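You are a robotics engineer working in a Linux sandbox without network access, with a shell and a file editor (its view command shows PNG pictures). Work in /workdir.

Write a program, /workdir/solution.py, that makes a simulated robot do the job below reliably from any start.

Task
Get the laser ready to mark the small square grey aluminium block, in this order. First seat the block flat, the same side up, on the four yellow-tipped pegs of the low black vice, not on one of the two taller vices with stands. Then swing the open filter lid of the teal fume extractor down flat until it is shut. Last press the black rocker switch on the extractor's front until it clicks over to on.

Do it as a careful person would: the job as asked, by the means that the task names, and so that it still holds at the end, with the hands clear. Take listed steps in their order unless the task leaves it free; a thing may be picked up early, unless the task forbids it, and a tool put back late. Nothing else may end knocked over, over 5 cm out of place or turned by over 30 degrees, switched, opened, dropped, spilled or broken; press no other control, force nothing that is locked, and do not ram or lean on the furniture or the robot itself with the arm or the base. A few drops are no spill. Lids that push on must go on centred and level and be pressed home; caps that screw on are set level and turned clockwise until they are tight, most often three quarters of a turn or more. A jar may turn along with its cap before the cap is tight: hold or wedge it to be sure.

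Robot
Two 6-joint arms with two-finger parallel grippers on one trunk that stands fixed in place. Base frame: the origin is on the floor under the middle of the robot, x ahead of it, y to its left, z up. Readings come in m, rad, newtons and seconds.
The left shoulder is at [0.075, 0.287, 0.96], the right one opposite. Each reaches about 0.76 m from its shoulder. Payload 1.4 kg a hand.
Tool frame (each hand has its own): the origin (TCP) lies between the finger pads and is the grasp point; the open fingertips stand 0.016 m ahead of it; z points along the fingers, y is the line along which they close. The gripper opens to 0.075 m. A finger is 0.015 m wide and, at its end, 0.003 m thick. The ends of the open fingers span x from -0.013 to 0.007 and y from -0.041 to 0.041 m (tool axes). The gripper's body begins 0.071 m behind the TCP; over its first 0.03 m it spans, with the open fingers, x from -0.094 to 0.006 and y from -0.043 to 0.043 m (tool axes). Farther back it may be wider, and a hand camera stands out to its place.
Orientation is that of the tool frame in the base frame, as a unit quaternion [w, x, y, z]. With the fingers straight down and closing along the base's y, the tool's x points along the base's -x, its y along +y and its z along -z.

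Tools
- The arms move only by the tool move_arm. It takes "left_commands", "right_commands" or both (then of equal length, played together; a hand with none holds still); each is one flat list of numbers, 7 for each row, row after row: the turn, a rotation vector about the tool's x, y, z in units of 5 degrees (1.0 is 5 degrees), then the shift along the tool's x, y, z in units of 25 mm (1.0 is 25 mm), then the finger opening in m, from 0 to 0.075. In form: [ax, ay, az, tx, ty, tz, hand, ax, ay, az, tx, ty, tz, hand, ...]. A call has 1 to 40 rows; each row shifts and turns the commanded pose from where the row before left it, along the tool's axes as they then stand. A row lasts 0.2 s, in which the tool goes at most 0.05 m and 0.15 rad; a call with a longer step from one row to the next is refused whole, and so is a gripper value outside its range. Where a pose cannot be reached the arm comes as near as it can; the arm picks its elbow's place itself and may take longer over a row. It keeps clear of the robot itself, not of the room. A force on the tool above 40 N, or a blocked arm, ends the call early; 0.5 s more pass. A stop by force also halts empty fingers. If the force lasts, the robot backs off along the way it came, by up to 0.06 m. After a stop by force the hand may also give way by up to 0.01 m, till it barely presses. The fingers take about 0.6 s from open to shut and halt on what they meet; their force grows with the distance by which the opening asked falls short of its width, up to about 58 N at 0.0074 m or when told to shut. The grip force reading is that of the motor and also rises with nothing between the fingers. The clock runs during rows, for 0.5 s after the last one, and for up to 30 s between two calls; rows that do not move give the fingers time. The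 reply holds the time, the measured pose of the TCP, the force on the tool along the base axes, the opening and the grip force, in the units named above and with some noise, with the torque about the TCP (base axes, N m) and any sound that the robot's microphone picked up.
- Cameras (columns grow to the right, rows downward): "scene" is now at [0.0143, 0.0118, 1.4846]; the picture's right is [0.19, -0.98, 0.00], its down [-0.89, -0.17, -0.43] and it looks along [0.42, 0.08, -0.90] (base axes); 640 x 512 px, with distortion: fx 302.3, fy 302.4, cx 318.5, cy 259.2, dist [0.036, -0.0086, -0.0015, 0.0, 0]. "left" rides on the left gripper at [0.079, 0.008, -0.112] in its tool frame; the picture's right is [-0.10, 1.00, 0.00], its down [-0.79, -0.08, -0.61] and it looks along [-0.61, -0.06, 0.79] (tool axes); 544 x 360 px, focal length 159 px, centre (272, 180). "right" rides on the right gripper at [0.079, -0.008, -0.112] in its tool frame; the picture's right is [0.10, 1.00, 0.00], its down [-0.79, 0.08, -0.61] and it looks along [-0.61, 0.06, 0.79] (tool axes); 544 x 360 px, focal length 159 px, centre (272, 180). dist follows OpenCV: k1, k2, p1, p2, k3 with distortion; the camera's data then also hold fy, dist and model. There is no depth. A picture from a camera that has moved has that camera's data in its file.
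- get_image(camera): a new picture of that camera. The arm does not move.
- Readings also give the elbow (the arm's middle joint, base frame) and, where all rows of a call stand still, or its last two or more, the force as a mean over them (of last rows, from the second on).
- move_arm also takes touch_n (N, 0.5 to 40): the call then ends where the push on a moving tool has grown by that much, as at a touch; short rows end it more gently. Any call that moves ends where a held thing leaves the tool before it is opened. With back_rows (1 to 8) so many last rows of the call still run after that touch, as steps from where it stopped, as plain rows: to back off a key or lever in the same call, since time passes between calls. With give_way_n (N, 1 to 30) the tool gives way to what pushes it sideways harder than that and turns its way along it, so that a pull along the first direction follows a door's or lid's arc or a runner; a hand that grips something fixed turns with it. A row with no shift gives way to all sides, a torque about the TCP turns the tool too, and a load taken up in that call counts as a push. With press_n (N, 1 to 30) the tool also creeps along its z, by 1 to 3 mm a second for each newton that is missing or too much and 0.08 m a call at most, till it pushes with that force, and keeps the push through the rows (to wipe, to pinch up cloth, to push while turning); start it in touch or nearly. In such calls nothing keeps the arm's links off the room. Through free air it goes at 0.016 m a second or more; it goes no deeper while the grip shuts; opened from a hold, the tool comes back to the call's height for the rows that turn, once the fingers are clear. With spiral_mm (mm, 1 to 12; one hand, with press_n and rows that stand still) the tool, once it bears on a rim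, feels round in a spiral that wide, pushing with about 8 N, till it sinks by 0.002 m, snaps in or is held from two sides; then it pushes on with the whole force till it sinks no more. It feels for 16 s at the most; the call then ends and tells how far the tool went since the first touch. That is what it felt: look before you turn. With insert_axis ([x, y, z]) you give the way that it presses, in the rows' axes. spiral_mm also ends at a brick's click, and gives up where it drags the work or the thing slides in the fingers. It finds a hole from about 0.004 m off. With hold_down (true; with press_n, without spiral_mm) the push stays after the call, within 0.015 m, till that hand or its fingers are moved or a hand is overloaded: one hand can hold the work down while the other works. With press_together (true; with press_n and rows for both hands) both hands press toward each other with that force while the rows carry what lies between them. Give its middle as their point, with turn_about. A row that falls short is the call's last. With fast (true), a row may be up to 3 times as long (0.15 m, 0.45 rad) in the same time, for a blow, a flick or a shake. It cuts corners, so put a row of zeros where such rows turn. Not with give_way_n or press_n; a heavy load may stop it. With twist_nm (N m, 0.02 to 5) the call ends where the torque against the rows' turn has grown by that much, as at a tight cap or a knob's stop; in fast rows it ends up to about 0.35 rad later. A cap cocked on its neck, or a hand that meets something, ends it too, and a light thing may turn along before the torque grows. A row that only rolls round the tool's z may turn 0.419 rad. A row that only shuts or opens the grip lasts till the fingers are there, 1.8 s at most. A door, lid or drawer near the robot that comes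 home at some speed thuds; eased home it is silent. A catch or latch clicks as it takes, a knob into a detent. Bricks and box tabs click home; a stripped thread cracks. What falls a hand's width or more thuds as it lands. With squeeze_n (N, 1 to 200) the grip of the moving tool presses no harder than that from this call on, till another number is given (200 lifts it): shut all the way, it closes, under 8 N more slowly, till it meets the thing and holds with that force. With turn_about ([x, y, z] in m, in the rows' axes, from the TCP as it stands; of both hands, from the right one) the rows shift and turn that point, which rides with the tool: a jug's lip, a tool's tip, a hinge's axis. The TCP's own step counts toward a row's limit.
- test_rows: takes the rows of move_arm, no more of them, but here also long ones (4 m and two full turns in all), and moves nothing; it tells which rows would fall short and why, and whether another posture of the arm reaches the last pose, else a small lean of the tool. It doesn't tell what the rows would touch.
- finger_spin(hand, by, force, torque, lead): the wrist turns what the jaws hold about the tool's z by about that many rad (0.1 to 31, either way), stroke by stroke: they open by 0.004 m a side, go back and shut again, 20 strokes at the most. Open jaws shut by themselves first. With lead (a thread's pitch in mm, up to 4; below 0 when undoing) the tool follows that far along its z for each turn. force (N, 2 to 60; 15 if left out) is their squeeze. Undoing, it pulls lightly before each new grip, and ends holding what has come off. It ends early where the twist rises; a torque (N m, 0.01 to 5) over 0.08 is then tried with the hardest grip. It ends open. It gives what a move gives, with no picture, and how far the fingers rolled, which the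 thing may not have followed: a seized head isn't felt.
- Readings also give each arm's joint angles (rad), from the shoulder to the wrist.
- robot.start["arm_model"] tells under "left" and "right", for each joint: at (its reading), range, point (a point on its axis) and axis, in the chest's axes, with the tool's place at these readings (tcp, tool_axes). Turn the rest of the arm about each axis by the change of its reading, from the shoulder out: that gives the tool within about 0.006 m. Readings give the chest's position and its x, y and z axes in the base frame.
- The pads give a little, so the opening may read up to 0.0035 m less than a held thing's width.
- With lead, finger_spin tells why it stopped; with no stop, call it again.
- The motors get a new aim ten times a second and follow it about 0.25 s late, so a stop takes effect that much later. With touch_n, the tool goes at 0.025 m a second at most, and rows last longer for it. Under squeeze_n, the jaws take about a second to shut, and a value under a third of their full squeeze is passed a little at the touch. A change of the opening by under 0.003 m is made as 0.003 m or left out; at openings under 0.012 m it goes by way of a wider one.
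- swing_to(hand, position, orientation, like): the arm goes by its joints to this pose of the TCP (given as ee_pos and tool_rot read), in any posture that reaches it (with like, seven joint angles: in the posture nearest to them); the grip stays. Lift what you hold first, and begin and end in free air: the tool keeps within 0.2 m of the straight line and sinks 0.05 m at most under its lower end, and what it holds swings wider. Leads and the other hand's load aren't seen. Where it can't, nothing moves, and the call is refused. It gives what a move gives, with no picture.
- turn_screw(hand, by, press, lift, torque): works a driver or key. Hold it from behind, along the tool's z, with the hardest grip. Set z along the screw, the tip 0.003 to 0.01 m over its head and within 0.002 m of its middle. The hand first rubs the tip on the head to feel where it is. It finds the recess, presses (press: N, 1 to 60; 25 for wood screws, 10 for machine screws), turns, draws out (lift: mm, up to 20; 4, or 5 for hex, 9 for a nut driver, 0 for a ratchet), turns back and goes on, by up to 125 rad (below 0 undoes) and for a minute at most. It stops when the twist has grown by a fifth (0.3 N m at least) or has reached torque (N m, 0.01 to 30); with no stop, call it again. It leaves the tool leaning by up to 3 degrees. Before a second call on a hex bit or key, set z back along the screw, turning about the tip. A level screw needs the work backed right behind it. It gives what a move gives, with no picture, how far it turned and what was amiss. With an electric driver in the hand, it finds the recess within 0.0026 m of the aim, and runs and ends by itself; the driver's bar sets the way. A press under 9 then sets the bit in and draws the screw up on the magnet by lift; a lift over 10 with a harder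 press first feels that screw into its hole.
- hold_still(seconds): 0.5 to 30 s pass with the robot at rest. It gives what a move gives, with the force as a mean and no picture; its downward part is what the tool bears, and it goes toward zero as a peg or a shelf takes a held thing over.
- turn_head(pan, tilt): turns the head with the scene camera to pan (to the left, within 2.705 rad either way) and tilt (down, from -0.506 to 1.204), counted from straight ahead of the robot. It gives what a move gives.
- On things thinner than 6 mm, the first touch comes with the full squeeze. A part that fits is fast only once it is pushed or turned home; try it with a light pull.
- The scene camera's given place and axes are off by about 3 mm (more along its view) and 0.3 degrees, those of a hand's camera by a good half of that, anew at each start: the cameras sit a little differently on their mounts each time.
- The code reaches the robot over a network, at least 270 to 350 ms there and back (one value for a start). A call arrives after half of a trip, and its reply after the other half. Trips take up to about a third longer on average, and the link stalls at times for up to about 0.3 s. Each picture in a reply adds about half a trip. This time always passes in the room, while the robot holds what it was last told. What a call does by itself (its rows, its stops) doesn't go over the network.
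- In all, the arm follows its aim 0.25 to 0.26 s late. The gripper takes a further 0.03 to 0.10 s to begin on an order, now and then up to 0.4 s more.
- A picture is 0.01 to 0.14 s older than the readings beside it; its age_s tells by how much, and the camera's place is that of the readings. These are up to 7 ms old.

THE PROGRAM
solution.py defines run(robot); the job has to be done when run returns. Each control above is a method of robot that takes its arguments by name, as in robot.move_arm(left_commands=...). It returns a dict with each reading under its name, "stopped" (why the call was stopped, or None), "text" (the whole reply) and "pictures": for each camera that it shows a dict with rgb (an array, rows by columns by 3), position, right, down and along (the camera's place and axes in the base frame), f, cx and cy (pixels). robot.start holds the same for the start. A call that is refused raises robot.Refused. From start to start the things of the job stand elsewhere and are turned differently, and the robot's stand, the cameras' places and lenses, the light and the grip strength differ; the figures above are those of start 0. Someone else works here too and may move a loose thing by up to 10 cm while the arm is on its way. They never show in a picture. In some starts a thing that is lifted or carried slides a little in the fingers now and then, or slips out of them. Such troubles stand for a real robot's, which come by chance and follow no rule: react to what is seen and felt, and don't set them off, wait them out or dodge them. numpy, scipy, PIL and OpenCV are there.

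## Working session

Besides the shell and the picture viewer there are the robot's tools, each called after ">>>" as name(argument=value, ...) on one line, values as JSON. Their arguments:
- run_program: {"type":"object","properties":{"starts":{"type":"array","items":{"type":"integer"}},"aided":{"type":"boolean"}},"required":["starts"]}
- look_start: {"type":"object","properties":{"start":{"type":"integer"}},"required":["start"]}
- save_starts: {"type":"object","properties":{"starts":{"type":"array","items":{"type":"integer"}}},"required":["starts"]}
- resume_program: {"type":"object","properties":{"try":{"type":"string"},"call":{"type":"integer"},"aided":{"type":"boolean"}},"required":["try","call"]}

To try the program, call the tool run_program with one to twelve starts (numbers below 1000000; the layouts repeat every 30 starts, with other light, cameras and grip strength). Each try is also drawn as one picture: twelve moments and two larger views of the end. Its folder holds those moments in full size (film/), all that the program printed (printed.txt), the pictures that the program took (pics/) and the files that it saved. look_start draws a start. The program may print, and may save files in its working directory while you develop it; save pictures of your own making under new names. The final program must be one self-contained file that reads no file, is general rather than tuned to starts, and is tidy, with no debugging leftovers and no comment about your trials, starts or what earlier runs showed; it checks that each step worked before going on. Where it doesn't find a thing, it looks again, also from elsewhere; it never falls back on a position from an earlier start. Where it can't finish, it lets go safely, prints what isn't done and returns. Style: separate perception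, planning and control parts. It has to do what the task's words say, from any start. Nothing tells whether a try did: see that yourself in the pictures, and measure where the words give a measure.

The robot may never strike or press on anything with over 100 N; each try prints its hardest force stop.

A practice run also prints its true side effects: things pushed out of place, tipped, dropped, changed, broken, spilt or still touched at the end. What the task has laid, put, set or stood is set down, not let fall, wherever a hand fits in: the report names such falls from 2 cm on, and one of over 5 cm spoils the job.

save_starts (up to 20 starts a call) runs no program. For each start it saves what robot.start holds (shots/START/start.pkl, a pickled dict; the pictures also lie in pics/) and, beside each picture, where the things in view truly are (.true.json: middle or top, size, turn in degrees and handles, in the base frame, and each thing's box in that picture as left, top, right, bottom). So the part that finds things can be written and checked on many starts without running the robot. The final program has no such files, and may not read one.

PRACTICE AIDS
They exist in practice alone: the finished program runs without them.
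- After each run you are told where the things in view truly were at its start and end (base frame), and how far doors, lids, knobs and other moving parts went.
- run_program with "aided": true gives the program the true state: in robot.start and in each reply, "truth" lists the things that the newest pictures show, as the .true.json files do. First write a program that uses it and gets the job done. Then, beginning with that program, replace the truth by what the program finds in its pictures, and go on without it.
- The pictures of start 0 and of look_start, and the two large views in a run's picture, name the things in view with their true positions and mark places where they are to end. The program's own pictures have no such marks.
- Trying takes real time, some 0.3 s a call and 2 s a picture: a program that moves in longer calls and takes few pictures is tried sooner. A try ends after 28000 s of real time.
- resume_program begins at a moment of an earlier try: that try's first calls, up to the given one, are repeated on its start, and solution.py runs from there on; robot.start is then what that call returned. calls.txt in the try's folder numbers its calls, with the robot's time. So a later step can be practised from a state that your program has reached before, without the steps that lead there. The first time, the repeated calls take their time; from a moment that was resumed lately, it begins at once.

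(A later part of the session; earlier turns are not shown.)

```bash
cd /workdir; ls; ls src; wc -l src/*; for s in 1 2 3 4 5 14; do echo "=== $s"; cut -c1-220 runs/015_start$s/dev.txt | tail -40; done
```

```text
M.pkl
__pycache__
ba.py
build.sh
dev_tail.py
devhook.py
devlib.py
dv.py
fits.py
kin0.py
mk.sh
ov.py
pics
runs
sfm.pkl
sfm1.py
sfm2.py
sfm_align.pkl
sfm_data.py
sfm_matches.pkl
shots
show.py
sol.py
solution.py
src
start0
t1.py
t10.py
t11.py
t12.py
t13.py
t14.py
t15.py
t16.py
t17.py
t18.py
t19.py
t2.py
t20.py
t21.py
t22.py
t23.py
t24.py
t25.py
t26.py
t27.py
t28.py
t29.py
t3.py
t30.py
t31.py
t32.py
t33.py
t4.py
t5.py
t6.py
t7.py
t8.py
t9.py
tab.py
v
viz.py
x_drag.py
x_ext.py
x_fric.py
x_lid.py
x_sw.py
00_head.py
10_shapes.py
12_looks.py
15_kin.py
20_view.py
22_fit.py
24_scene.py
30_plan.py
40_control.py
45_crew.py
50_block.py
60_lid.py
70_switch.py
90_run.py
  122 src/00_head.py
  123 src/10_shapes.py
  109 src/12_looks.py
   84 src/15_kin.py
  113 src/20_view.py
  117 src/22_fit.py
  202 src/24_scene.py
  218 src/30_plan.py
  157 src/40_control.py
   91 src/45_crew.py
  120 src/50_block.py
  103 src/60_lid.py
   40 src/70_switch.py
   10 src/90_run.py
 1609 total
=== 1
       ok  fume extractor q 0.96 sup 0.96 len 23 at [ 584.6 -163.8  750. ] yaw -5.2 tilt 0.0 | off [ 5.6 -0.8] 
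  18 r crept 6 calls to [ 528.6 -157.7  828.7] miss [ 0.3 -0.5  1.8] [-0.2  0.3  0.2] F [-3.6, 0.0, 3.3]
  19 PIC hand oriented True sup [0.67 0.95] len [24. 21.] corr [-0.2  1.5 -0.2] [0.1 0.1 0. ]
       ok  fume extractor q 0.96 sup 0.96 len 22 at [ 584.8 -164.5  750. ] yaw -5.5 tilt 0.0 | off [ 5.8 -1.5] 
  26 r crept 7 calls to [ 557.1 -161.3  819.4] miss [0.8 0.4 0.8] [0.1 0.2 0. ] F [-2.3, 0.5, 4.2]
-> press_rocker cpu 5.9
  30 r crept 4 calls to [ 562.8 -161.8  817.5] miss [-2.   0.3 -5.6] [ 0.9  0.2 -0.6] F [-1.7, -0.2, 0.5]
  32 r push 1.0 tipE [-8.6 -0.4 56.9] aim off [ 7.9 -2.2 13.1] F [-2.0, -0.5, -0.2] [('filter', 80.0), ('switch', -11.8)]
<- press_rocker False
  33 r rows 9 tool [ 504.5 -155.6  823.6] lag [-0.6  0.3 -8.3] [ 1.3  0.1 -0.8] F [2.5, 0.2, -2.4] w 0.0/42N
     push cost 4.5 yaw -6 pitch 72 roll 91
     route 1 room [14.2 14.6]
  34 r rows 2 tool [ 499.9 -154.5  833.5] lag [-0.4  0.3 -7.1] [ 0.8  0.1 -0.5] F [2.4, 0.1, -1.9] w 0.0/41N
  35 PIC hand oriented True sup [0.5  0.78] len [52. 22.] corr [-0.6  0.5 -0. ] [ 0.1 -0.   0.1]
       ok  fume extractor q 0.84 sup 0.84 len 22 at [ 585.4 -162.9  750. ] yaw -5.4 tilt 0.0 | off [6.4 0.1] 
  42 r crept 7 calls to [ 529.3 -156.1  831.4] miss [-0.2 -0.9 -1.8] [ 0.2  0.1 -0.3] F [-2.2, -0.2, 3.5]
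  43 PIC hand oriented True sup [0.57 0.92] len [20. 22.] corr [ 0.  -0.2 -0.5] [-0.  -0.1  0. ]
       ok  fume extractor q 0.92 sup 0.92 len 22 at [ 585.3 -162.9  750.1] yaw -5.7 tilt 0.0 | off [6.3 0.1] 
  49 r crept 6 calls to [ 557.6 -159.3  822.3] miss [-0.5  0.3  0.4] [ 0.1 -0.  -0.1] F [-3.3, 0.2, 3.4]
-> press_rocker cpu 6.7
  52 r crept 3 calls to [ 563.3 -160.   820.4] miss [-0.2  0.1  1.3] [-0.   0.1  0.2] F [-2.7, -1.0, 3.0]
  54 r push 1.0 tipE [-5.5  0.2 67.7] aim off [ 0.9 -2.7 -3.6] F [-2.6, -0.4, 2.3] [('filter', 80.0), ('switch', -11.9)]
  56 r push 2.0 tipE [-3.3 -0.7 69.1] aim off [ 1.8 -3.1 -0.8] F [-1.7, 0.0, 0.8] [('filter', 80.0), ('switch', -11.9)]
  58 r push 3.0 tipE [-2.7 -0.8 70.6] aim off [ 4.4 -4.   1.4] F [-4.4, 0.2, 1.8] [('filter', 80.0), ('switch', -11.9)]
<- press_rocker False
  59 r rows 8 tool [ 510.8 -153.3  836.6] lag [ 0.1  0.3 -6.6] [ 1.   0.1 -0.7] F [2.8, 0.6, -2.3] w 0.0/42N
Traceback (most recent call last):
  File "/workdir/devhook.py", line 107, in logged
    try: run(robot)
         ~~~^^^^^^^
  File "solution.py", line 1613, in run
    crew=Crew(robot); crew.get_bearings(); crew.inspect(crew.arms[1], lid_point(crew.scene.frame(EXTRACTOR), 0, 0), EXTRACTOR, distance=0.12); switch_on(crew); crew.rest(*crew.arms)
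                                                                                                                                               ~~~~~~~~~^^^^^^
  File "/workdir/devhook.py", line 81, in w
    print('->',name,'cpu %.1f'%time.process_time()); r=f(*a,**k)
                                                       ~^^^^^^^^
  File "solution.py", line 1599, in switch_on
    raise Trouble('the rocker did not click over')
<run_path>.Trouble: the rocker did not click over
END cpu 6.7
=== 2
  11 r rows 23 tool [ 506.4 -154.2  840.4] lag [ 1.8 -2.   2.1] [-0.3 -0.4  0. ] F [1.1, -0.3, -0.7] w 0.0/38N
  12 PIC hand oriented True sup [0.59 0.83] len [49. 33.] corr [ 2.1 -0.7  0.7] [-0.5  0.4 -0.7]
       ok  fume extractor q 0.83 sup 0.83 len 31 at [ 589.1 -160.   750. ] yaw -4.8 tilt 0.0 | off [10.1  3. ] 
  18 r crept 6 calls to [ 532.9 -154.4  828.7] miss [-0.1 -0.3 -1.4] [ 0.  -0.2  0. ] F [-1.9, 0.6, 3.3]
  19 PIC hand oriented True sup [0.95 0.93] len [20. 22.] corr [-0.4  2.2 -0.5] [ 0.5  0.1 -0.2]
       ok  fume extractor q 0.93 sup 0.93 len 22 at [ 589.4 -161.   750. ] yaw -4.8 tilt 0.0 | off [10.4  2. ] 
  26 r crept 7 calls to [ 561.7 -158.   819.4] miss [ 0.2 -0.7 -0.2] [ 0.1 -0.  -0.1] F [-2.7, -0.5, 1.3]
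-> press_rocker cpu 5.5
  30 r crept 4 calls to [ 567.3 -158.5  817.5] miss [-2.6  0.3 -7.3] [ 1.5  0.1 -0.6] F [-1.9, -0.1, -0.2]
  32 r push 1.0 tipE [-9.6 -0.4 55.2] aim off [10.4 -3.  19.3] F [-4.9, 0.1, 0.1] [('filter', 80.0), ('switch', -11.9)]
<- press_rocker False
  33 r rows 9 tool [ 507.7 -154.5  823.9] lag [-1.  -1.3 -6.8] [ 1.   0.3 -0.6] F [2.8, -0.5, -3.2] w 0.0/38N
     push cost 4.6 yaw -5 pitch 72 roll 89
     route 1 room [15.9 15.3]
  34 r rows 2 tool [ 503.7 -154.7  835.8] lag [-1.2 -1.3 -5.2] [ 0.8  0.1 -0.5] F [1.3, -1.0, -2.1] w 0.0/37N
  35 PIC hand oriented True sup [0.66 0.83] len [47. 34.] corr [-0.  -1.6  0.2] [-0.2 -0.1  0. ]
       ok  fume extractor q 0.82 sup 0.82 len 34 at [ 589.1 -159.9  750. ] yaw -4.9 tilt 0.0 | off [10.1  3.1] 
  41 r crept 6 calls to [ 533.  -154.3  831.7] miss [1.3 0.9 1.1] [-0.2  0.2  0.3] F [-3.0, 0.4, 3.1]
  42 PIC hand oriented True sup [0.95 0.96] len [18. 23.] corr [-0.5  1.3 -0.1] [0.3 0.1 0. ]
       ok  fume extractor q 0.96 sup 0.96 len 22 at [ 589.3 -160.6  750.1] yaw -4.8 tilt 0.0 | off [10.3  2.4] 
  50 r crept 8 calls to [ 561.6 -157.6  822.4] miss [-0.3  0.3 -0.6] [-0.1 -0.2 -0.1] F [-3.3, -1.3, 1.7]
-> press_rocker cpu 6.2
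  55 r crept 5 calls to [ 567.3 -158.1  820.5] miss [-3.3 -1.4 -8.5] [ 1.7  0.1 -1. ] F [-4.3, 0.3, 2.2]
  57 r push 1.0 tipE [-10.   -0.9  57.3] aim off [13.2 -1.9 23. ] F [-6.0, -0.2, 1.6] [('filter', 80.0), ('switch', -11.7)]
<- press_rocker False
  58 r rows 9 tool [ 506.9 -154.9  825.8] lag [-1.2 -1.1 -7. ] [ 1.1  0.3 -0.6] F [1.4, -0.5, -3.0] w 0.0/38N
Traceback (most recent call last):
  File "/workdir/devhook.py", line 107, in logged
    try: run(robot)
         ~~~^^^^^^^
  File "solution.py", line 1613, in run
    crew=Crew(robot); crew.get_bearings(); crew.inspect(crew.arms[1], lid_point(crew.scene.frame(EXTRACTOR), 0, 0), EXTRACTOR, distance=0.12); switch_on(crew); crew.rest(*crew.arms)
                                                                                                                                               ~~~~~~~~~^^^^^^
  File "/workdir/devhook.py", line 81, in w
    print('->',name,'cpu %.1f'%time.process_time()); r=f(*a,**k)
                                                       ~^^^^^^^^
  File "solution.py", line 1599, in switch_on
    raise Trouble('the rocker did not click over')
<run_path>.Trouble: the rocker did not click over
END cpu 6.3
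=== 3
     push cost 7.1 yaw -8 pitch 78 roll 82
     push cost 5.2 yaw -6 pitch 68 roll 96
     push cost 5.2 yaw -6 pitch 68 roll 96
     route 3 room [48.5 14.8]
  11 r rows 23 tool [ 443.8 -202.9  845.4] lag [ 1.5 -1.7  1.6] [ 0.  -0.4 -0.1] F [1.9, 0.4, 2.0] w 0.0/42N
  12 PIC hand oriented True sup [0.67 0.86] len [54. 19.] corr [-0.8 -0.5  0.7] [-0.4  1.1 -0.8]
       ok  fume extractor q 0.87 sup 0.87 len 21 at [ 524.5 -209.9  750. ] yaw -5.2 tilt 0.0 | off [-4.5  3.1] 
  19 r crept 7 calls to [ 469.5 -203.9  831.9] miss [0.7 0.  1.3] [-0.3 -0.   0.2] F [-2.8, 0.4, 3.5]
  20 PIC hand oriented True sup [0.93 0.76] len [28.  9.] corr [0.3 1.4 0.9] [ 0.2  0.2 -0.1]
       NO  fume extractor q 0.33 sup 0.80 len 8 at [ 524.5 -210.2  750. ] yaw -4.7 tilt 0.0 | off [-4.5  2.8] 
       NO  fume extractor q 0.28 sup 0.28 len 21 at [ 511.6 -297.2  750. ] yaw -43.1 tilt 0.0 | off [-17.4 -84.2] next [0.26 0.21]
  21 r rows 8 tool [ 414.6 -196.7  850.4] lag [-0.5  0.  -5.3] [ 1.  -0.1 -0.5] F [2.6, -0.8, -3.8] w 0.0/42N
     push cost 5.3 yaw -6 pitch 69 roll 94
     route 1 room [12.  14.7]
  22 r rows 3 tool [ 441.7 -199.5  849.4] lag [0.1 0.9 3.5] [-0.5 -0.   0.6] F [-2.4, 0.4, 2.0] w 0.0/42N
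  23 PIC hand oriented True sup [0.79 0.92] len [62. 21.] corr [ 0.1  0.2 -0.4] [-0.1 -0.1  0.1]
       ok  fume extractor q 0.92 sup 0.92 len 21 at [ 524.6 -209.9  750.1] yaw -5.3 tilt 0.0 | off [-4.4  3.1] 
  30 r crept 7 calls to [ 469.6 -203.8  834.6] miss [0.4 0.  0.4] [-0.2 -0.1  0.1] F [-0.9, 0.0, 2.2]
  31 PIC hand oriented True sup [0.82 0.89] len [32. 14.] corr [0.1 0.8 0.8] [ 0.1  0.2 -0. ]
       ok  fume extractor q 0.64 sup 0.89 len 14 at [ 524.7 -210.   750.1] yaw -5.0 tilt 0.0 | off [-4.3  3. ] 
  38 r crept 7 calls to [ 497.4 -206.8  823.7] miss [-0.2 -0.2 -0.8] [ 0.  -0.3  0.1] F [-3.2, -0.2, 3.6]
-> press_rocker cpu 8.1
  42 r crept 4 calls to [ 503.  -207.3  821.5] miss [-4.  -0.  -8.6] [ 1.8  0.  -0.8] F [-3.6, 0.2, -0.6]
  44 r push 1.0 tipE [-11.   -0.4  57. ] aim off [13.9 -3.8 21.6] F [-3.9, 0.3, 1.2] [('filter', 80.0)]
<- press_rocker False
  45 r rows 9 tool [ 444.1 -201.2  831.5] lag [-0.1  0.  -5.2] [ 0.7  0.1 -0.5] F [1.4, -0.5, -4.6] w 0.0/42N
Traceback (most recent call last):
  File "/workdir/devhook.py", line 107, in logged
    try: run(robot)
         ~~~^^^^^^^
  File "solution.py", line 1613, in run
    crew=Crew(robot); crew.get_bearings(); crew.inspect(crew.arms[1], lid_point(crew.scene.frame(EXTRACTOR), 0, 0), EXTRACTOR, distance=0.12); switch_on(crew); crew.rest(*crew.arms)
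                                                                                                                                               ~~~~~~~~~^^^^^^
  File "/workdir/devhook.py", line 81, in w
    print('->',name,'cpu %.1f'%time.process_time()); r=f(*a,**k)
                                                       ~^^^^^^^^
  File "solution.py", line 1599, in switch_on
    raise Trouble('the rocker did not click over')
<run_path>.Trouble: the rocker did not click over
END cpu 8.2
=== 4
   4 r rows 8 tool [ 323.2 -201.9 1060.2] lag [0.2 2.4 0.5] [-0.1  0.3  0.2] F [2.8, 2.5, 2.7] w 74.9/0N
-> find_station cpu 2.2
       ok  laser station q 0.86 sup 0.86 len 299 at [543.2 207.2 750. ] yaw -0.1 tilt 0.0 | off [1.2 1.2] yaw -0.1 next [0.46 0.43]
-> scan cpu 3.2
   8 PIC scene oriented True sup [0.86] len [299.] corr [0.  0.1 1.6] [ 0.2  0.1 -0.1]
       ok  fume extractor q 0.92 sup 0.92 len 25 at [ 581.1 -112.   750. ] yaw -4.4 tilt 0.0 | off [ 0.9 -0.2] next [0.84 0.41]
       ok  low vice q 0.93 sup 0.93 len 26 at [471.2 275.  838. ] yaw -0.1 tilt 0.0 | off [ 0.  -0.2] yaw -0.1 next [0.72 0.71]
<- scan 
-> inspect cpu 4.1
     route 1 room [66.4 40.4]
   9 r rows 11 tool [ 490.1 -115.4 1004.9] lag [-3.7 -1.8  0.3] [ 0.1  0.9 -0.2] F [-3.3, -2.0, -0.8] w 74.9/0N
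  10 PIC hand oriented True sup [0.81 0.9 ] len [136.  38.] corr [-0.7 -1.8 -1.1] [ 0.  -2.4  0.5]
       ok  fume extractor q 0.89 sup 0.89 len 37 at [ 580.4 -111.6  750. ] yaw -4.7 tilt 0.0 | off [0.2 0.3] 
<- inspect True
-> switch_on cpu 4.3
     push cost 30.6 yaw 10 pitch 83 roll 80
     push cost 4.4 yaw -5 pitch 73 roll 89
     push cost 4.4 yaw -5 pitch 73 roll 89
     route 3 room [40.9  9.1]
  11 r rows 27 tool [ 497.6 -104.9  841.8] lag [ 2.  -1.6  4. ] [-0.2 -0.7 -0.1] F [0.4, 0.0, 3.0] w 0.0/39N
  12 PIC hand oriented True sup [0.5  0.79] len [52. 31.] corr [0.1 1.2 0. ] [-0.2  0.9 -0.8]
       ok  fume extractor q 0.87 sup 0.87 len 26 at [ 579.7 -110.7  750. ] yaw -4.8 tilt 0.0 | off [-0.5  1.1] 
  20 r crept 8 calls to [ 523.4 -105.2  828.1] miss [-0.4 -0.2 -2.7] [ 0.5  0.2 -0.1] F [-0.5, -0.1, 0.3]
  21 PIC hand oriented True sup [0.9  0.95] len [20. 21.] corr [0.1 1.1 0.6] [ 0.3  0.1 -0. ]
       ok  fume extractor q 0.92 sup 0.92 len 21 at [ 579.3 -111.   750. ] yaw -4.7 tilt 0.0 | off [-0.8  0.8] 
  29 r crept 8 calls to [ 551.5 -108.1  819.1] miss [ 0.8  0.5 -0.5] [ 0.3  0.2 -0.2] F [-1.8, 0.9, 5.4]
-> press_rocker cpu 6.3
  33 r crept 4 calls to [ 557.2 -108.6  817.3] miss [-1.6  0.7 -4. ] [ 0.5  0.2 -0.2] F [-3.3, -1.2, 0.0]
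  35 r push 1.0 tipE [-8.3 -0.4 57.6] aim off [ 8.5 -3.  13.5] F [-2.8, -0.3, 0.6] [('filter', 80.0)]
  37 r push 2.0 tipE [-8.3 -0.4 57.6] aim off [10.4 -4.1 20.7] F [-3.5, 0.4, -2.2] [('filter', 80.0)]
  39 r push 3.0 tipE [-7.6 -1.3 58.7] aim off [12.4 -5.2 27.7] F [-2.0, 1.0, -2.0] [('filter', 80.0)]
  41 r push 4.0 tipE [-8.4 -1.3 58.4] aim off [14.6 -6.3 34.1] F [-1.3, 0.4, -3.9] [('filter', 80.0)]
  43 r push 5.0 tipE [-7.9 -1.7 61. ] aim off [16.2 -7.2 39.8] F [-2.6, 2.3, -4.3] [('filter', 80.0)]
   !! 44 move_arm None ['heard: click']
  45 r push 6.0 tipE [-0.1 -6.3 79.5] aim off [11.5 -3.2 27.3] F [-1.4, 0.7, -4.5] [('filter', 80.0)]
<- press_rocker True
  46 r rows 9 tool [ 505.3 -109.2  840.7] lag [-0.3 -0.7 -7.6] [ 0.7 -0.2 -0.6] F [2.3, -0.3, -4.8] w 0.0/39N
     route 3 room [18.3 64.3]
  47 r rows 26 tool [ 333.5 -249.9  993.4] lag [-2.1  1.2 -6.4] [0.4 0.8 0.1] F [0.2, 0.8, -2.5] w 0.0/39N
END cpu 6.8
=== 5
  10 PIC hand oriented True sup [0.78 0.91] len [137.  37.] corr [-0.7 -3.8 -5.5] [ 1.4  2.1 -2. ]
       ok  fume extractor q 0.90 sup 0.90 len 39 at [ 533.8 -213.6  750. ] yaw -4.7 tilt 0.0 | off [1.7 0.2] 
<- inspect True
-> switch_on cpu 4.9
     push cost 8.6 yaw -10 pitch 77 roll 88
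     push cost 5.5 yaw -5 pitch 67 roll 95
     push cost 5.5 yaw -5 pitch 67 roll 95
     route 2 room [37.1 15. ]
  11 r rows 20 tool [ 452.8 -207.6  845.3] lag [ 1.3 -2.1  0.5] [ 0.2 -0.7 -0.1] F [0.9, -0.6, 1.4] w 0.0/42N
  12 PIC hand oriented True sup [0.67 0.8 ] len [58. 17.] corr [4.2 4.4 1.8] [-0.1  1.1 -0.2]
       ok  fume extractor q 0.68 sup 0.84 len 16 at [ 534.  -213.3  750. ] yaw -4.6 tilt 0.0 | off [1.8 0.6] 
  18 r crept 6 calls to [ 479.4 -207.9  832.8] miss [-0.8  0.2 -0.2] [ 0.1 -0.   0. ] F [-1.5, 0.3, 2.5]
  19 PIC hand oriented True sup [0.67 0.89] len [42.  8.] corr [-0.1  1.1  0.6] [ 0.1  0.2 -0.2]
       NO  fume extractor q 0.41 sup 0.90 len 9 at [ 534.1 -213.3  750. ] yaw -4.4 tilt 0.0 | off [1.9 0.6] 
       NO  fume extractor q 0.46 sup 0.46 len 22 at [ 502.6 -451.6  749.9] yaw 52.7 tilt 0.0 | off [ -29.5 -237.8] next [0.16 0.14]
  20 r rows 8 tool [ 423.4 -202.2  853.2] lag [-0.5 -0.5 -3.8] [ 0.6  0.1 -0.5] F [2.5, -1.2, -1.6] w 0.0/42N
     push cost 5.5 yaw -5 pitch 67 roll 94
     route 1 room [25.3 14.6]
  21 r rows 3 tool [ 451.2 -204.9  850.5] lag [-0.9 -0.3  2.6] [-0.6  0.1  0.3] F [-2.5, 0.3, 2.6] w 0.0/42N
  22 PIC hand oriented True sup [0.71 0.81] len [60. 17.] corr [-0.4  0.1 -0.5] [-0.  -0.  -0.1]
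       ok  fume extractor q 0.75 sup 0.80 len 19 at [ 534.1 -213.1  750. ] yaw -4.8 tilt 0.0 | off [1.9 0.7] 
  29 r crept 7 calls to [ 479.5 -207.7  835.9] miss [-0.2 -0.2 -0.4] [ 0.1  0.1 -0.3] F [-3.1, 0.6, 4.7]
  30 PIC hand oriented True sup [0.6  0.82] len [43.  8.] corr [-0.1  0.1  0.7] [-0.   0.   0.1]
       NO  fume extractor q 0.35 sup 0.89 len 8 at [ 534.  -213.5  750. ] yaw -4.3 tilt 0.0 | off [1.8 0.3] 
       NO  fume extractor q 0.25 sup 0.37 len 13 at [ 545.2 -336.   750. ] yaw -41.5 tilt 0.0 | off [  13.1 -122.1] next [0.23 0.22]
  31 r rows 8 tool [ 424.4 -202.2  857.4] lag [ 0.1  1.1 -2.2] [ 0.3  0.1 -0.2] F [1.8, -0.4, -3.6] w 0.0/43N
Traceback (most recent call last):
  File "/workdir/devhook.py", line 107, in logged
    try: run(robot)
         ~~~^^^^^^^
  File "solution.py", line 1613, in run
    crew=Crew(robot); crew.get_bearings(); crew.inspect(crew.arms[1], lid_point(crew.scene.frame(EXTRACTOR), 0, 0), EXTRACTOR, distance=0.12); switch_on(crew); crew.rest(*crew.arms)
                                                                                                                                               ~~~~~~~~~^^^^^^
  File "/workdir/devhook.py", line 81, in w
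    print('->',name,'cpu %.1f'%time.process_time()); r=f(*a,**k)
                                                       ~^^^^^^^^
  File "solution.py", line 1599, in switch_on
    raise Trouble('the rocker did not click over')
<run_path>.Trouble: the rocker did not click over
END cpu 8.3
=== 14
       ok  fume extractor q 0.89 sup 0.92 len 19 at [ 299.4 -456.9  750. ] yaw -48.0 tilt 0.0 | off [ 4.4 -2.9] next [0.39 0.25]
       ok  low vice q 0.90 sup 0.90 len 26 at [ 493.  -104.3  838. ] yaw -48.9 tilt 0.0 | off [ 2.  -1.3] yaw -3.9 next [0.73 0.72]
<- scan 
-> inspect cpu 3.7
     route 1 room [60.  36.1]
   9 r rows 13 tool [ 269.  -416.  1019.8] lag [0.4 0.6 0.6] [-0.3  0.4 -0.4] F [1.7, -0.4, 1.9] w 74.9/0N
  10 PIC hand oriented True sup [0.85 0.92] len [121.  37.] corr [ 4.8  1.9 -3.1] [ 1.2 -0.7  0.8]
       ok  fume extractor q 0.91 sup 0.91 len 36 at [ 300.1 -455.   750. ] yaw -49.8 tilt 0.0 | off [ 5.1 -1. ] 
<- inspect True
-> switch_on cpu 3.9
     push cost inf yaw -45 pitch 0 roll -120
     push cost 22.4 yaw 1 pitch 35 roll 90
     push cost 22.4 yaw 1 pitch 35 roll 90
     route 3 room [38.9 -1.1]
  11 r rows 16 tool [ 262.4 -418.3  882.3] lag [ 0.7 -1.3  2.3] [-0.  -0.3 -0.5] F [3.7, -1.1, 1.3] w 0.0/47N
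  12 PIC hand oriented True sup [0.49 0.9 ] len [46.  9.] corr [ 2.1 -0.2  0.5] [ 0.1 -0.3  0.1]
       NO  fume extractor q 0.43 sup 0.90 len 10 at [ 299.8 -454.9  750. ] yaw -50.1 tilt 0.0 | off [ 4.8 -0.9] 
       NO  fume extractor q 0.18 sup 0.78 len 5 at [ 119.4 -582.6  750. ] yaw -46.2 tilt 0.0 | off [-175.6 -128.6] next [0.04 0.04]
  13 r rows 8 tool [ 239.6 -394.1  928.6] lag [-0.3  0.5 -3.5] [ 0.3  0.  -0.2] F [-0.9, -1.8, -4.8] w 0.0/46N
     push cost 22.6 yaw 1 pitch 35 roll 90
     route 1 room [23.7 14.1]
  14 r rows 4 tool [ 261.6 -417.7  884.2] lag [ 0.3 -1.6  2.4] [-0.2 -0.1  0.3] F [1.2, 1.8, 2.6] w 0.0/46N
  15 PIC hand oriented True sup [0.5  0.91] len [45. 10.] corr [ 0.5 -0.7  0.8] [-0.   0.   0.1]
       NO  fume extractor q 0.46 sup 0.91 len 10 at [ 299.8 -454.7  750. ] yaw -50.1 tilt 0.0 | off [ 4.8 -0.7] 
       NO  fume extractor q 0.34 sup 0.34 len 28 at [ 210.5 -519.   750. ] yaw -55.8 tilt 0.0 | off [-84.5 -65. ] next [0.16 0.16]
  16 r rows 8 tool [ 235.9 -394.   930.7] lag [-1.1  0.4 -3.4] [0.4 0.  0.1] F [0.7, 0.5, -1.7] w 0.0/47N
Traceback (most recent call last):
  File "/workdir/devhook.py", line 107, in logged
    try: run(robot)
         ~~~^^^^^^^
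  File "solution.py", line 1613, in run
    crew=Crew(robot); crew.get_bearings(); crew.inspect(crew.arms[1], lid_point(crew.scene.frame(EXTRACTOR), 0, 0), EXTRACTOR, distance=0.12); switch_on(crew); crew.rest(*crew.arms)
                                                                                                                                               ~~~~~~~~~^^^^^^
  File "/workdir/devhook.py", line 81, in w
    print('->',name,'cpu %.1f'%time.process_time()); r=f(*a,**k)
                                                       ~^^^^^^^^
  File "solution.py", line 1599, in switch_on
    raise Trouble('the rocker did not click over')
<run_path>.Trouble: the rocker did not click over
END cpu 6.1
```

```bash
cd /workdir; cat src/00_head.py src/10_shapes.py src/15_kin.py
```

```text
"""Make the laser marker ready: seat the block, shut the filter lid, switch the extractor on.

The file has five parts: geometry, the shapes of robot and things, perception,
planning and control. The three steps of the job and run() stand at the end.
Lengths are in metres; a pose is a 4 x 4 matrix in the robot's base frame.
"""
from collections import namedtuple
from copy import copy
from itertools import islice, product

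import cv2
import numpy as np
from scipy.linalg import block_diag
from scipy.spatial.transform import Rotation


class Trouble(Exception):
    """A step can't be finished; the message says why."""


# =============================================================================
# Geometry
# =============================================================================

def vec(*values):
    return np.array(values, float)


def pose(position=(0, 0, 0), turn=(0, 0, 0)):
    """Pose from a position and a rotation vector; stacks of them give a stack."""
    position, turn = np.broadcast_arrays(np.asarray(position, float), np.asarray(turn, float))
    result = np.zeros(position.shape[:-1] + (4, 4))
    matrices = Rotation.from_rotvec(turn.reshape(-1, 3).copy()).as_matrix()
    result[..., :3, :3] = matrices.reshape(turn.shape + (3,))
    result[..., :3, 3] = position
    result[..., 3, 3] = 1
    return result


def upright(x, y, z, yaw):
    """Pose of a thing that stands level."""
    x, y, z, yaw = np.broadcast_arrays(x, y, z, yaw)
    return pose(np.stack([x, y, z], -1), np.stack([0 * yaw, 0 * yaw, yaw], -1))


def turned(axis, degrees):
    return pose(turn=np.radians(degrees) * np.eye(3)['xyz'.index(axis)])


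def shifted(frame, offset):
    """The same pose, moved along the base axes."""
    return pose(offset) @ frame


def inverse(frame):
    return np.linalg.inv(frame)


def place(frame, points):
    """Points given in a frame (or in each of a stack of frames), in its parent's axes."""
    points = np.asarray(points)
    if points.ndim == 1:
        return frame[..., :3, :3] @ points + frame[..., :3, 3]
    return points @ np.swapaxes(frame[..., :3, :3], -1, -2) + frame[..., None, :3, 3]


def origin(frame):
    return frame[..., :3, 3]


def yaw_of(frame):
    return np.arctan2(frame[1, 0], frame[0, 0])


def wrapped(angle, period=2 * np.pi):
    return (angle + period / 2) % period - period / 2


def turn_between(first, second):
    """Rotation vector, in the first pose's axes, that takes it to the second."""
    return Rotation.from_matrix(first[:3, :3].T @ second[:3, :3]).as_rotvec()


def gap_between(first, second):
    """Distance and angle between two poses."""
    return (np.linalg.norm(origin(second) - origin(first)),
            np.linalg.norm(turn_between(first, second)))


def line_between(first, second, step, turn_step):
    """Evenly spaced poses after the first, up to and including the second."""
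    distance, angle = gap_between(first, second)
    count = int(max(1, np.ceil(distance / step), np.ceil(angle / turn_step)))
    share = np.arange(1, count + 1)[:, None] / count
    poses = first @ pose(turn=share * turn_between(first, second))
    poses[:, :3, 3] = origin(first) + share * (origin(second) - origin(first))
    return poses


def grid(*axes):
    """All combinations of the given values, one to a row."""
    return np.stack(np.meshgrid(*axes, indexing='ij'), -1).reshape(-1, len(axes))


def spread(reach, step):
    count = int(round(reach / step))
    return np.arange(-count, count + 1) * step


DRAWS = np.vstack([np.zeros(9), np.random.default_rng(0).normal(size=(799, 9))])


def climb(score, candidates, scatter, stages, keep=16, tries=40):
    """Follow the best candidates uphill in ever smaller steps; score takes a stack of them
    and the stage. Gives the summits and their scores, best first."""
    seeds = candidates[np.argsort(-score(candidates, stages[0]))[:keep]]
    for level, stage in enumerate(stages):
        around = seeds[:, None] + DRAWS[:tries, :len(scatter)] @ scatter.T * 0.65 ** level
        merits = score(around.reshape(-1, len(scatter)), stage).reshape(len(seeds), -1)
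        seeds, merits = around[np.arange(len(seeds)), merits.argmax(1)], merits.max(1)
    order = np.argsort(-merits)
    return seeds[order], merits[order]
# =============================================================================
# Shapes of the robot and of the things (sizes only; places come from pictures)
# =============================================================================

class Box(namedtuple('Box', 'name frame half')):
    @classmethod
    def span(cls, name, xs, ys, zs, frame=np.eye(4)):
        limits = vec(xs, ys, zs)
        return cls(name, frame @ pose(limits.mean(1)), (limits[:, 1] - limits[:, 0]) / 2)

    def placed(self, frame):
        return Box(self.name, frame @ self.frame, self.half)


# ---- The arm, with the upper arm upright and the forearm and fingers pointing ahead.
JOINT_AXES = vec((0, 0, 1), (0, 1, 0), (0, 1, 0), (0, 1, 0), (0, 0, -1), (1, 0, 0))
JOINT_POINTS = vec((0, 0, 0), (0.02, 0, 0), (0.02, 0, 0.264), (0.265, 0, 0.324),
                   (0.339, 0, 0.324), (0.339, 0, 0.324))
JOINT_STIFFNESS = vec(80, 80, 80, 14, 10, 10)
JOINT_ZERO = vec(0, 0, np.pi / 2, 0, np.pi / 2, 0)
TOOL_AT_ZERO = pose((0.5053, 0, 0.28)) @ turned('y', 90)
LINK_BALLS = {
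    1: [(0.02, 0, z, 0.042) for z in (0.05, 0.11, 0.17, 0.22)],
    2: [(0.02, 0, 0.265, 0.048), (0.05, 0, 0.315, 0.048), (0.265, -0.012, 0.324, 0.037),
        (0.265, 0.012, 0.324, 0.037)] + [(x, 0, 0.324, 0.036) for x in (0.1, 0.14, 0.18, 0.22)],
    3: [(0.3, 0, 0.365, 0.03), (0.339, 0, 0.372, 0.033), (0.339, 0, 0.397, 0.035)],
    4: [(x, 0, 0.324, 0.033) for x in (0.33, 0.365, 0.4)],
}
CAMERA_BALLS = [(0.02, 0, -0.125, 0.012), (0.05, 0, -0.124, 0.012)] + [
    (x, y, z, 0.009) for y in (-0.014, 0.014)
    for x, z in ((0.0795, -0.124), (0.0965, -0.124), (0.088, -0.1325), (0.088, -0.1155))]
PALM_BALLS = [(x, y, -0.079, 0.013) for x in (-0.085, -0.065, -0.044, -0.023, -0.003)
              for y in (-0.034, 0.034)] + [(-0.085, 0, -0.079, 0.013), (-0.003, 0, -0.079, 0.013)]
FINGER_BALLS = [(x, 0.015, -0.062, 0.012) for x in (-0.08, -0.055, -0.028, -0.002)] + [
    (-0.038, 0.009, -0.038, 0.01), (-0.001, 0.01, -0.038, 0.01), (-0.024, 0.006, -0.02, 0.007),
    (0.001, 0.007, -0.02, 0.007), (-0.014, 0.003, -0.004, 0.005), (0.003, 0.003, -0.004, 0.005),
    (-0.005, 0.001, 0.0125, 0.0035), (0.0035, 0.001, 0.0125, 0.0035)]
PART_NAMES = ('upper arm', 'forearm', 'wrist', 'motor', 'camera', 'palm', 'finger', 'thumb')
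PAD_POINTS = vec(*[(0.003 - 0.1 * (z - 0.016), 0, z) for z in np.arange(0.016, -0.025, -0.005)],
                 (-0.005, 0, 0.016), (-0.012, 0, 0.004))
FINGERTIP = vec(-0.001, 0, 0.016)
STIFFEST = vec(0.235, 0, 0.972)  # a push this way goes through the wrist, which is soft
FULL_OPENING = 0.075
TRUNK = [Box.span('board', (-0.2, 0.156), (-0.412, 0.412), (0.865, 0.893)),
         Box.span('trunk', (-0.2, 0.08), (-0.1, 0.1), (0, 0.87)),
         Box.span('mast', (-0.09, 0.01), (-0.04, 0.04), (0.89, 1.42)),
         Box.span('head', (-0.12, 0.08), (-0.08, 0.08), (1.42, 1.6))]

# ---- The laser station. Its frame lies on the desk under the middle of the white tile,
# with x toward the wall and y to the left.
DESK_HEIGHT = 0.75
TILE_TOP = 0.034
PLATE_TOP = 0.025
TRAY_FRAME = pose((-0.041, 0, 0.167)) @ turned('y', -44)
FURNITURE = [
    Box.span('desk', (-0.17, 0.5), (-0.9, 1.5), (-0.05, 0)),
    Box.span('wall', (0.47, 0.6), (-1.2, 1.5), (-0.8, 1.5)),
    Box.span('side wall', (-1.0, 0.6), (-1.1, -0.9), (-0.8, 1.5)),
    Box.span('plate', (-0.157, 0.45), (-0.204, 0.151), (0, PLATE_TOP)),
    Box.span('tile', (-0.154, 0.154), (-0.1055, 0.1055), (0, TILE_TOP)),
    Box.span('fence', (-0.06, 0.12), (0.1, 0.125), (0, TILE_TOP + 0.002)),
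    Box.span('fence', (-0.13, 0.12), (-0.2, -0.13), (0, TILE_TOP + 0.002)),
    Box.span('stop screw', (-0.111, -0.097), (0.109, 0.123), (0, 0.038)),
    Box.span('laser head', (-0.073, 0.45), (-0.076, 0.03), (0.372, 0.485)),
    Box.span('lens', (-0.069, 0.029), (-0.05, -0.004), (0.335, 0.38)),
    Box.span('lens', (-0.06, 0.02), (-0.067, 0.013), (0.335, 0.38)),
    Box.span('lens', (-0.043, 0.003), (-0.076, 0.022), (0.335, 0.38)),
    Box.span('column', (0.2, 0.45), (-0.19, -0.07), (0, 1.0)),
    Box.span('tray', (-0.002, 0.25), (0.153, 0.56), (-0.005, 0.006), TRAY_FRAME),
    Box.span('tray stop', (0, 0.008), (0.181, 0.198), (0, 0.024), TRAY_FRAME),
    Box.span('tray stop', (0, 0.008), (0.51, 0.535), (0, 0.024), TRAY_FRAME),
    Box.span('tray clamp', (0.054, 0.09), (0.123, 0.154), (-0.006, 0.028), TRAY_FRAME),
    Box.span('locker', (-0.014, 0.11), (0.267, 0.44), (0, 0.162)),
    Box.span('locker door', (-0.04, 0), (0.285, 0.44), (0, 0.14)),
    Box.span('locker foot', (-0.037, 0.11), (0.258, 0.44), (0, 0.019)),
    Box.span('locker roof', (-0.046, 0.11), (0.258, 0.44), (0.136, 0.145)),
    Box.span('cables', (0.115, 0.45), (0.15, 0.44), (0, 0.07)),
    Box.span('locker handle', (-0.072, -0.04), (0.31, 0.345), (0.04, 0.15)),
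    Box.span('plastic block', (-0.17, -0.052), (0.279, 0.345), (0, 0.014)),
    Box.span('mouse', (-0.09, 0.012), (-0.352, -0.288), (0, 0.034)),
    Box.span('control box', (0, 0.45), (-0.69, -0.45), (0, 0.42)),
    Box.span('tall vices', (0.03, 0.45), (-0.69, -0.45), (0.4, 0.65)),
    Box.span('key strap', (-0.036, 0.05), (-0.53, -0.412), (0.3, 0.445)),
    Box.span('buttons', (-0.036, 0.0), (-0.66, -0.48), (0.33, 0.4)),
]

# ---- The block. Its frame lies at its middle.
BLOCK_HALF = vec(0.02, 0.02, 0.01)

# ---- The low vice. Its frame lies between the four peg tips, with its screw along y.
PEG_OFFSET = 0.016
PEG_RADIUS = 0.0067
PEG_HEIGHT = 0.014
VICE_HEIGHT = 0.054
VICE_SOLIDS = [Box.span('vice', (-0.025, 0.025), (-0.04, 0.04), (-VICE_HEIGHT, -PEG_HEIGHT)),
               Box.span('screw', (-0.018, 0.018), (-0.056, 0.056), (-VICE_HEIGHT, -PEG_HEIGHT)),
               Box.span('pegs', (-0.023, 0.023), (-0.023, 0.023), (-PEG_HEIGHT, 0))]

# ---- The extractor. Its frame lies on the desk under the rocker, in the plane of its
# front, with x into the body.
EXTRACTOR_TOP = 0.085
HINGE = vec(0, -0.0807, 0.072)
HOOD_FRAME = pose((-0.06, 0.068, 0.128)) @ turned('z', -12) @ turned('y', 8)
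EXTRACTOR_SOLIDS = [
    Box.span('extractor', (0, 0.194), (-0.081, 0.081), (0, EXTRACTOR_TOP)),
    Box.span('hood', (-0.004, 0.022), (-0.046, 0.046), (-0.07, 0.07), HOOD_FRAME),
    Box.span('hood', (0.02, 0.05), (-0.03, 0.03), (-0.03, 0.055), HOOD_FRAME),
    Box.span('hose', (0, 0.19), (-0.022, 0.022), (0.13, 0.19),
             pose((-0.01, 0.055, 0)) @ turned('z', -21)),
    Box.span('hose', (0.135, 0.185), (-0.038, 0.012), (0.08, 0.16)),
]
ROCKER_TOP = vec(-0.007, -0.0005, 0.0625)
ROCKER_WAY = vec(0.978, 0, 0.208)  # square to the rocker's face while it is off

# ---- The lid. Its frame is the extractor's while it is shut.
LID_WIDE_OPEN = np.radians(84)
LID_GRIP = vec(0.012, -0.027, 0.0845)
LID_SOLID = Box.span('lid', (-0.004, 0.107), (-0.081, -0.011), (0.061, 0.0845))


def lid_frame(extractor, angle):
    angle = np.asarray(angle, float)
    return extractor @ pose(HINGE, np.stack([angle, 0 * angle, 0 * angle], -1)) @ pose(-HINGE)
class Kinematics:
    """Joint angles, link frames and bulk of one arm; all methods take stacks.

    The nine errors are by how much the arm truly differs from what its motors read:
    an offset for each joint, then a shift of the whole.
    """

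    def __init__(self, hand, start):
        model = start['arm_model'][hand]
        self.limits = np.delete(vec(*model['range']), 2, 0)
        self.mount = pose(vec(*start['chest position']) + vec(*model['point'][0]) * (1, 1, 0))
        mirror = -1 if hand == 'left' else 1
        self.signs = vec(mirror, 1, 1, 1, mirror, mirror)
        self.errors = np.zeros(9)

    def links(self, joints, more_errors=0):
        errors = self.errors + more_errors
        angles = (joints + errors[..., :6] - JOINT_ZERO) * self.signs
        frames, frame = [], pose(errors[..., 6:]) @ self.mount
        for index, (axis, point) in enumerate(zip(JOINT_AXES, JOINT_POINTS)):
            frame = frame @ pose(point, angles[..., index, None] * axis) @ pose(-point)
            frames.append(frame)
        return frames

    def tool(self, joints, more_errors=0):
        return self.links(joints, more_errors)[-1] @ TOOL_AT_ZERO

    def levers(self, joints, point):
        """How a point (base frame) that rides on the tool moves with each joint: 6 x 3."""
        frames = self.links(joints)
        return vec(*(sign * np.cross(frame[:3, :3] @ axis, point - place(frame, pivot))
                     for frame, axis, pivot, sign in zip(frames, JOINT_AXES, JOINT_POINTS, self.signs)))

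    def lead(self, joints, force):
        """How far each joint's aim must lie beyond it for the fingertips to exert a force."""
        return self.levers(joints, place(self.tool(joints), FINGERTIP)) @ force / JOINT_STIFFNESS

    def solve(self, tools):
        """Elbow-up joint angles for tool poses; NaN where a pose is out of reach."""
        hand = inverse(pose(self.errors[6:]) @ self.mount) @ tools @ inverse(TOOL_AT_ZERO)
        wrist = place(hand, JOINT_POINTS[4])
        swing = np.arctan2(wrist[..., 1], wrist[..., 0])
        axes = (upright(0, 0, 0, -swing) @ hand)[..., :3, :3]
        bend = -np.arcsin(np.clip(axes[..., 1, 0], -1, 1))
        pitch = np.arctan2(-axes[..., 2, 0], axes[..., 0, 0])
        roll = np.arctan2(-axes[..., 1, 2], axes[..., 1, 1])
        upper, fore, neck = np.diff(JOINT_POINTS[1:5], axis=0)
        ahead = np.hypot(wrist[..., 0], wrist[..., 1]) - JOINT_POINTS[1, 0] - neck[0] * np.cos(pitch)
        up = wrist[..., 2] + neck[0] * np.sin(pitch)
        first, second = np.linalg.norm(upper), np.linalg.norm(fore)
        cosine = (ahead ** 2 + up ** 2 - first ** 2 - second ** 2) / (2 * first * second)
        fold = np.arccos(np.where(np.abs(cosine) < 0.97, cosine, np.nan))
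        shoulder = (np.arctan2(ahead, up)
                    - np.arctan2(second * np.sin(fold), first + second * np.cos(fold)))
        elbow = fold - np.arctan2(fore[0], fore[2])
        angles = np.stack([swing, shoulder, elbow, pitch - shoulder - elbow, bend, roll], -1)
        return angles * self.signs + JOINT_ZERO - self.errors[:6]

    def slack(self, joints):
        """How far the nearest joint is from its stop; -1 where there is no solution."""
        room = np.minimum(joints - self.limits[:, 0], self.limits[:, 1] - joints).min(-1)
        return np.nan_to_num(room, nan=-1.0)

    def parts(self, joints, opening):
        """Centres and radii of the balls that cover each rigid part of the arm."""
        frames = self.links(np.nan_to_num(joints))
        tool = frames[-1] @ TOOL_AT_ZERO
        finger, half = vec(*FINGER_BALLS), np.multiply.outer(opening, (0, 0.5, 0))
        parts = [(frames[link], vec(*balls)) for link, balls in LINK_BALLS.items()]
        parts += [(tool, vec(*CAMERA_BALLS)), (tool, vec(*PALM_BALLS)),
                  (tool @ pose(half), finger), (tool @ pose(-half), finger * (1, -1, 1, 1))]
        return {name: (place(frame, balls[:, :3]), balls[:, 3])
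                for name, (frame, balls) in zip(PART_NAMES, parts)}


def distances(boxes, points):
    """Signed distance from each point to each box; the boxes make the last axis."""
    frames = np.float32([inverse(box.frame) for box in boxes])
    flat = np.float32(points).reshape(-1, 3)
    x, y, z = (np.abs(flat @ frames[:, axis, :3].T + frames[:, axis, 3])
               - np.float32([box.half[axis] for box in boxes]) for axis in range(3))
    outside = np.sqrt(np.maximum(x, 0) ** 2 + np.maximum(y, 0) ** 2 + np.maximum(z, 0) ** 2)
    inside = np.minimum(np.maximum(np.maximum(x, y), z), 0)
    return (outside + inside).reshape(np.shape(points)[:-1] + (len(boxes),))
```

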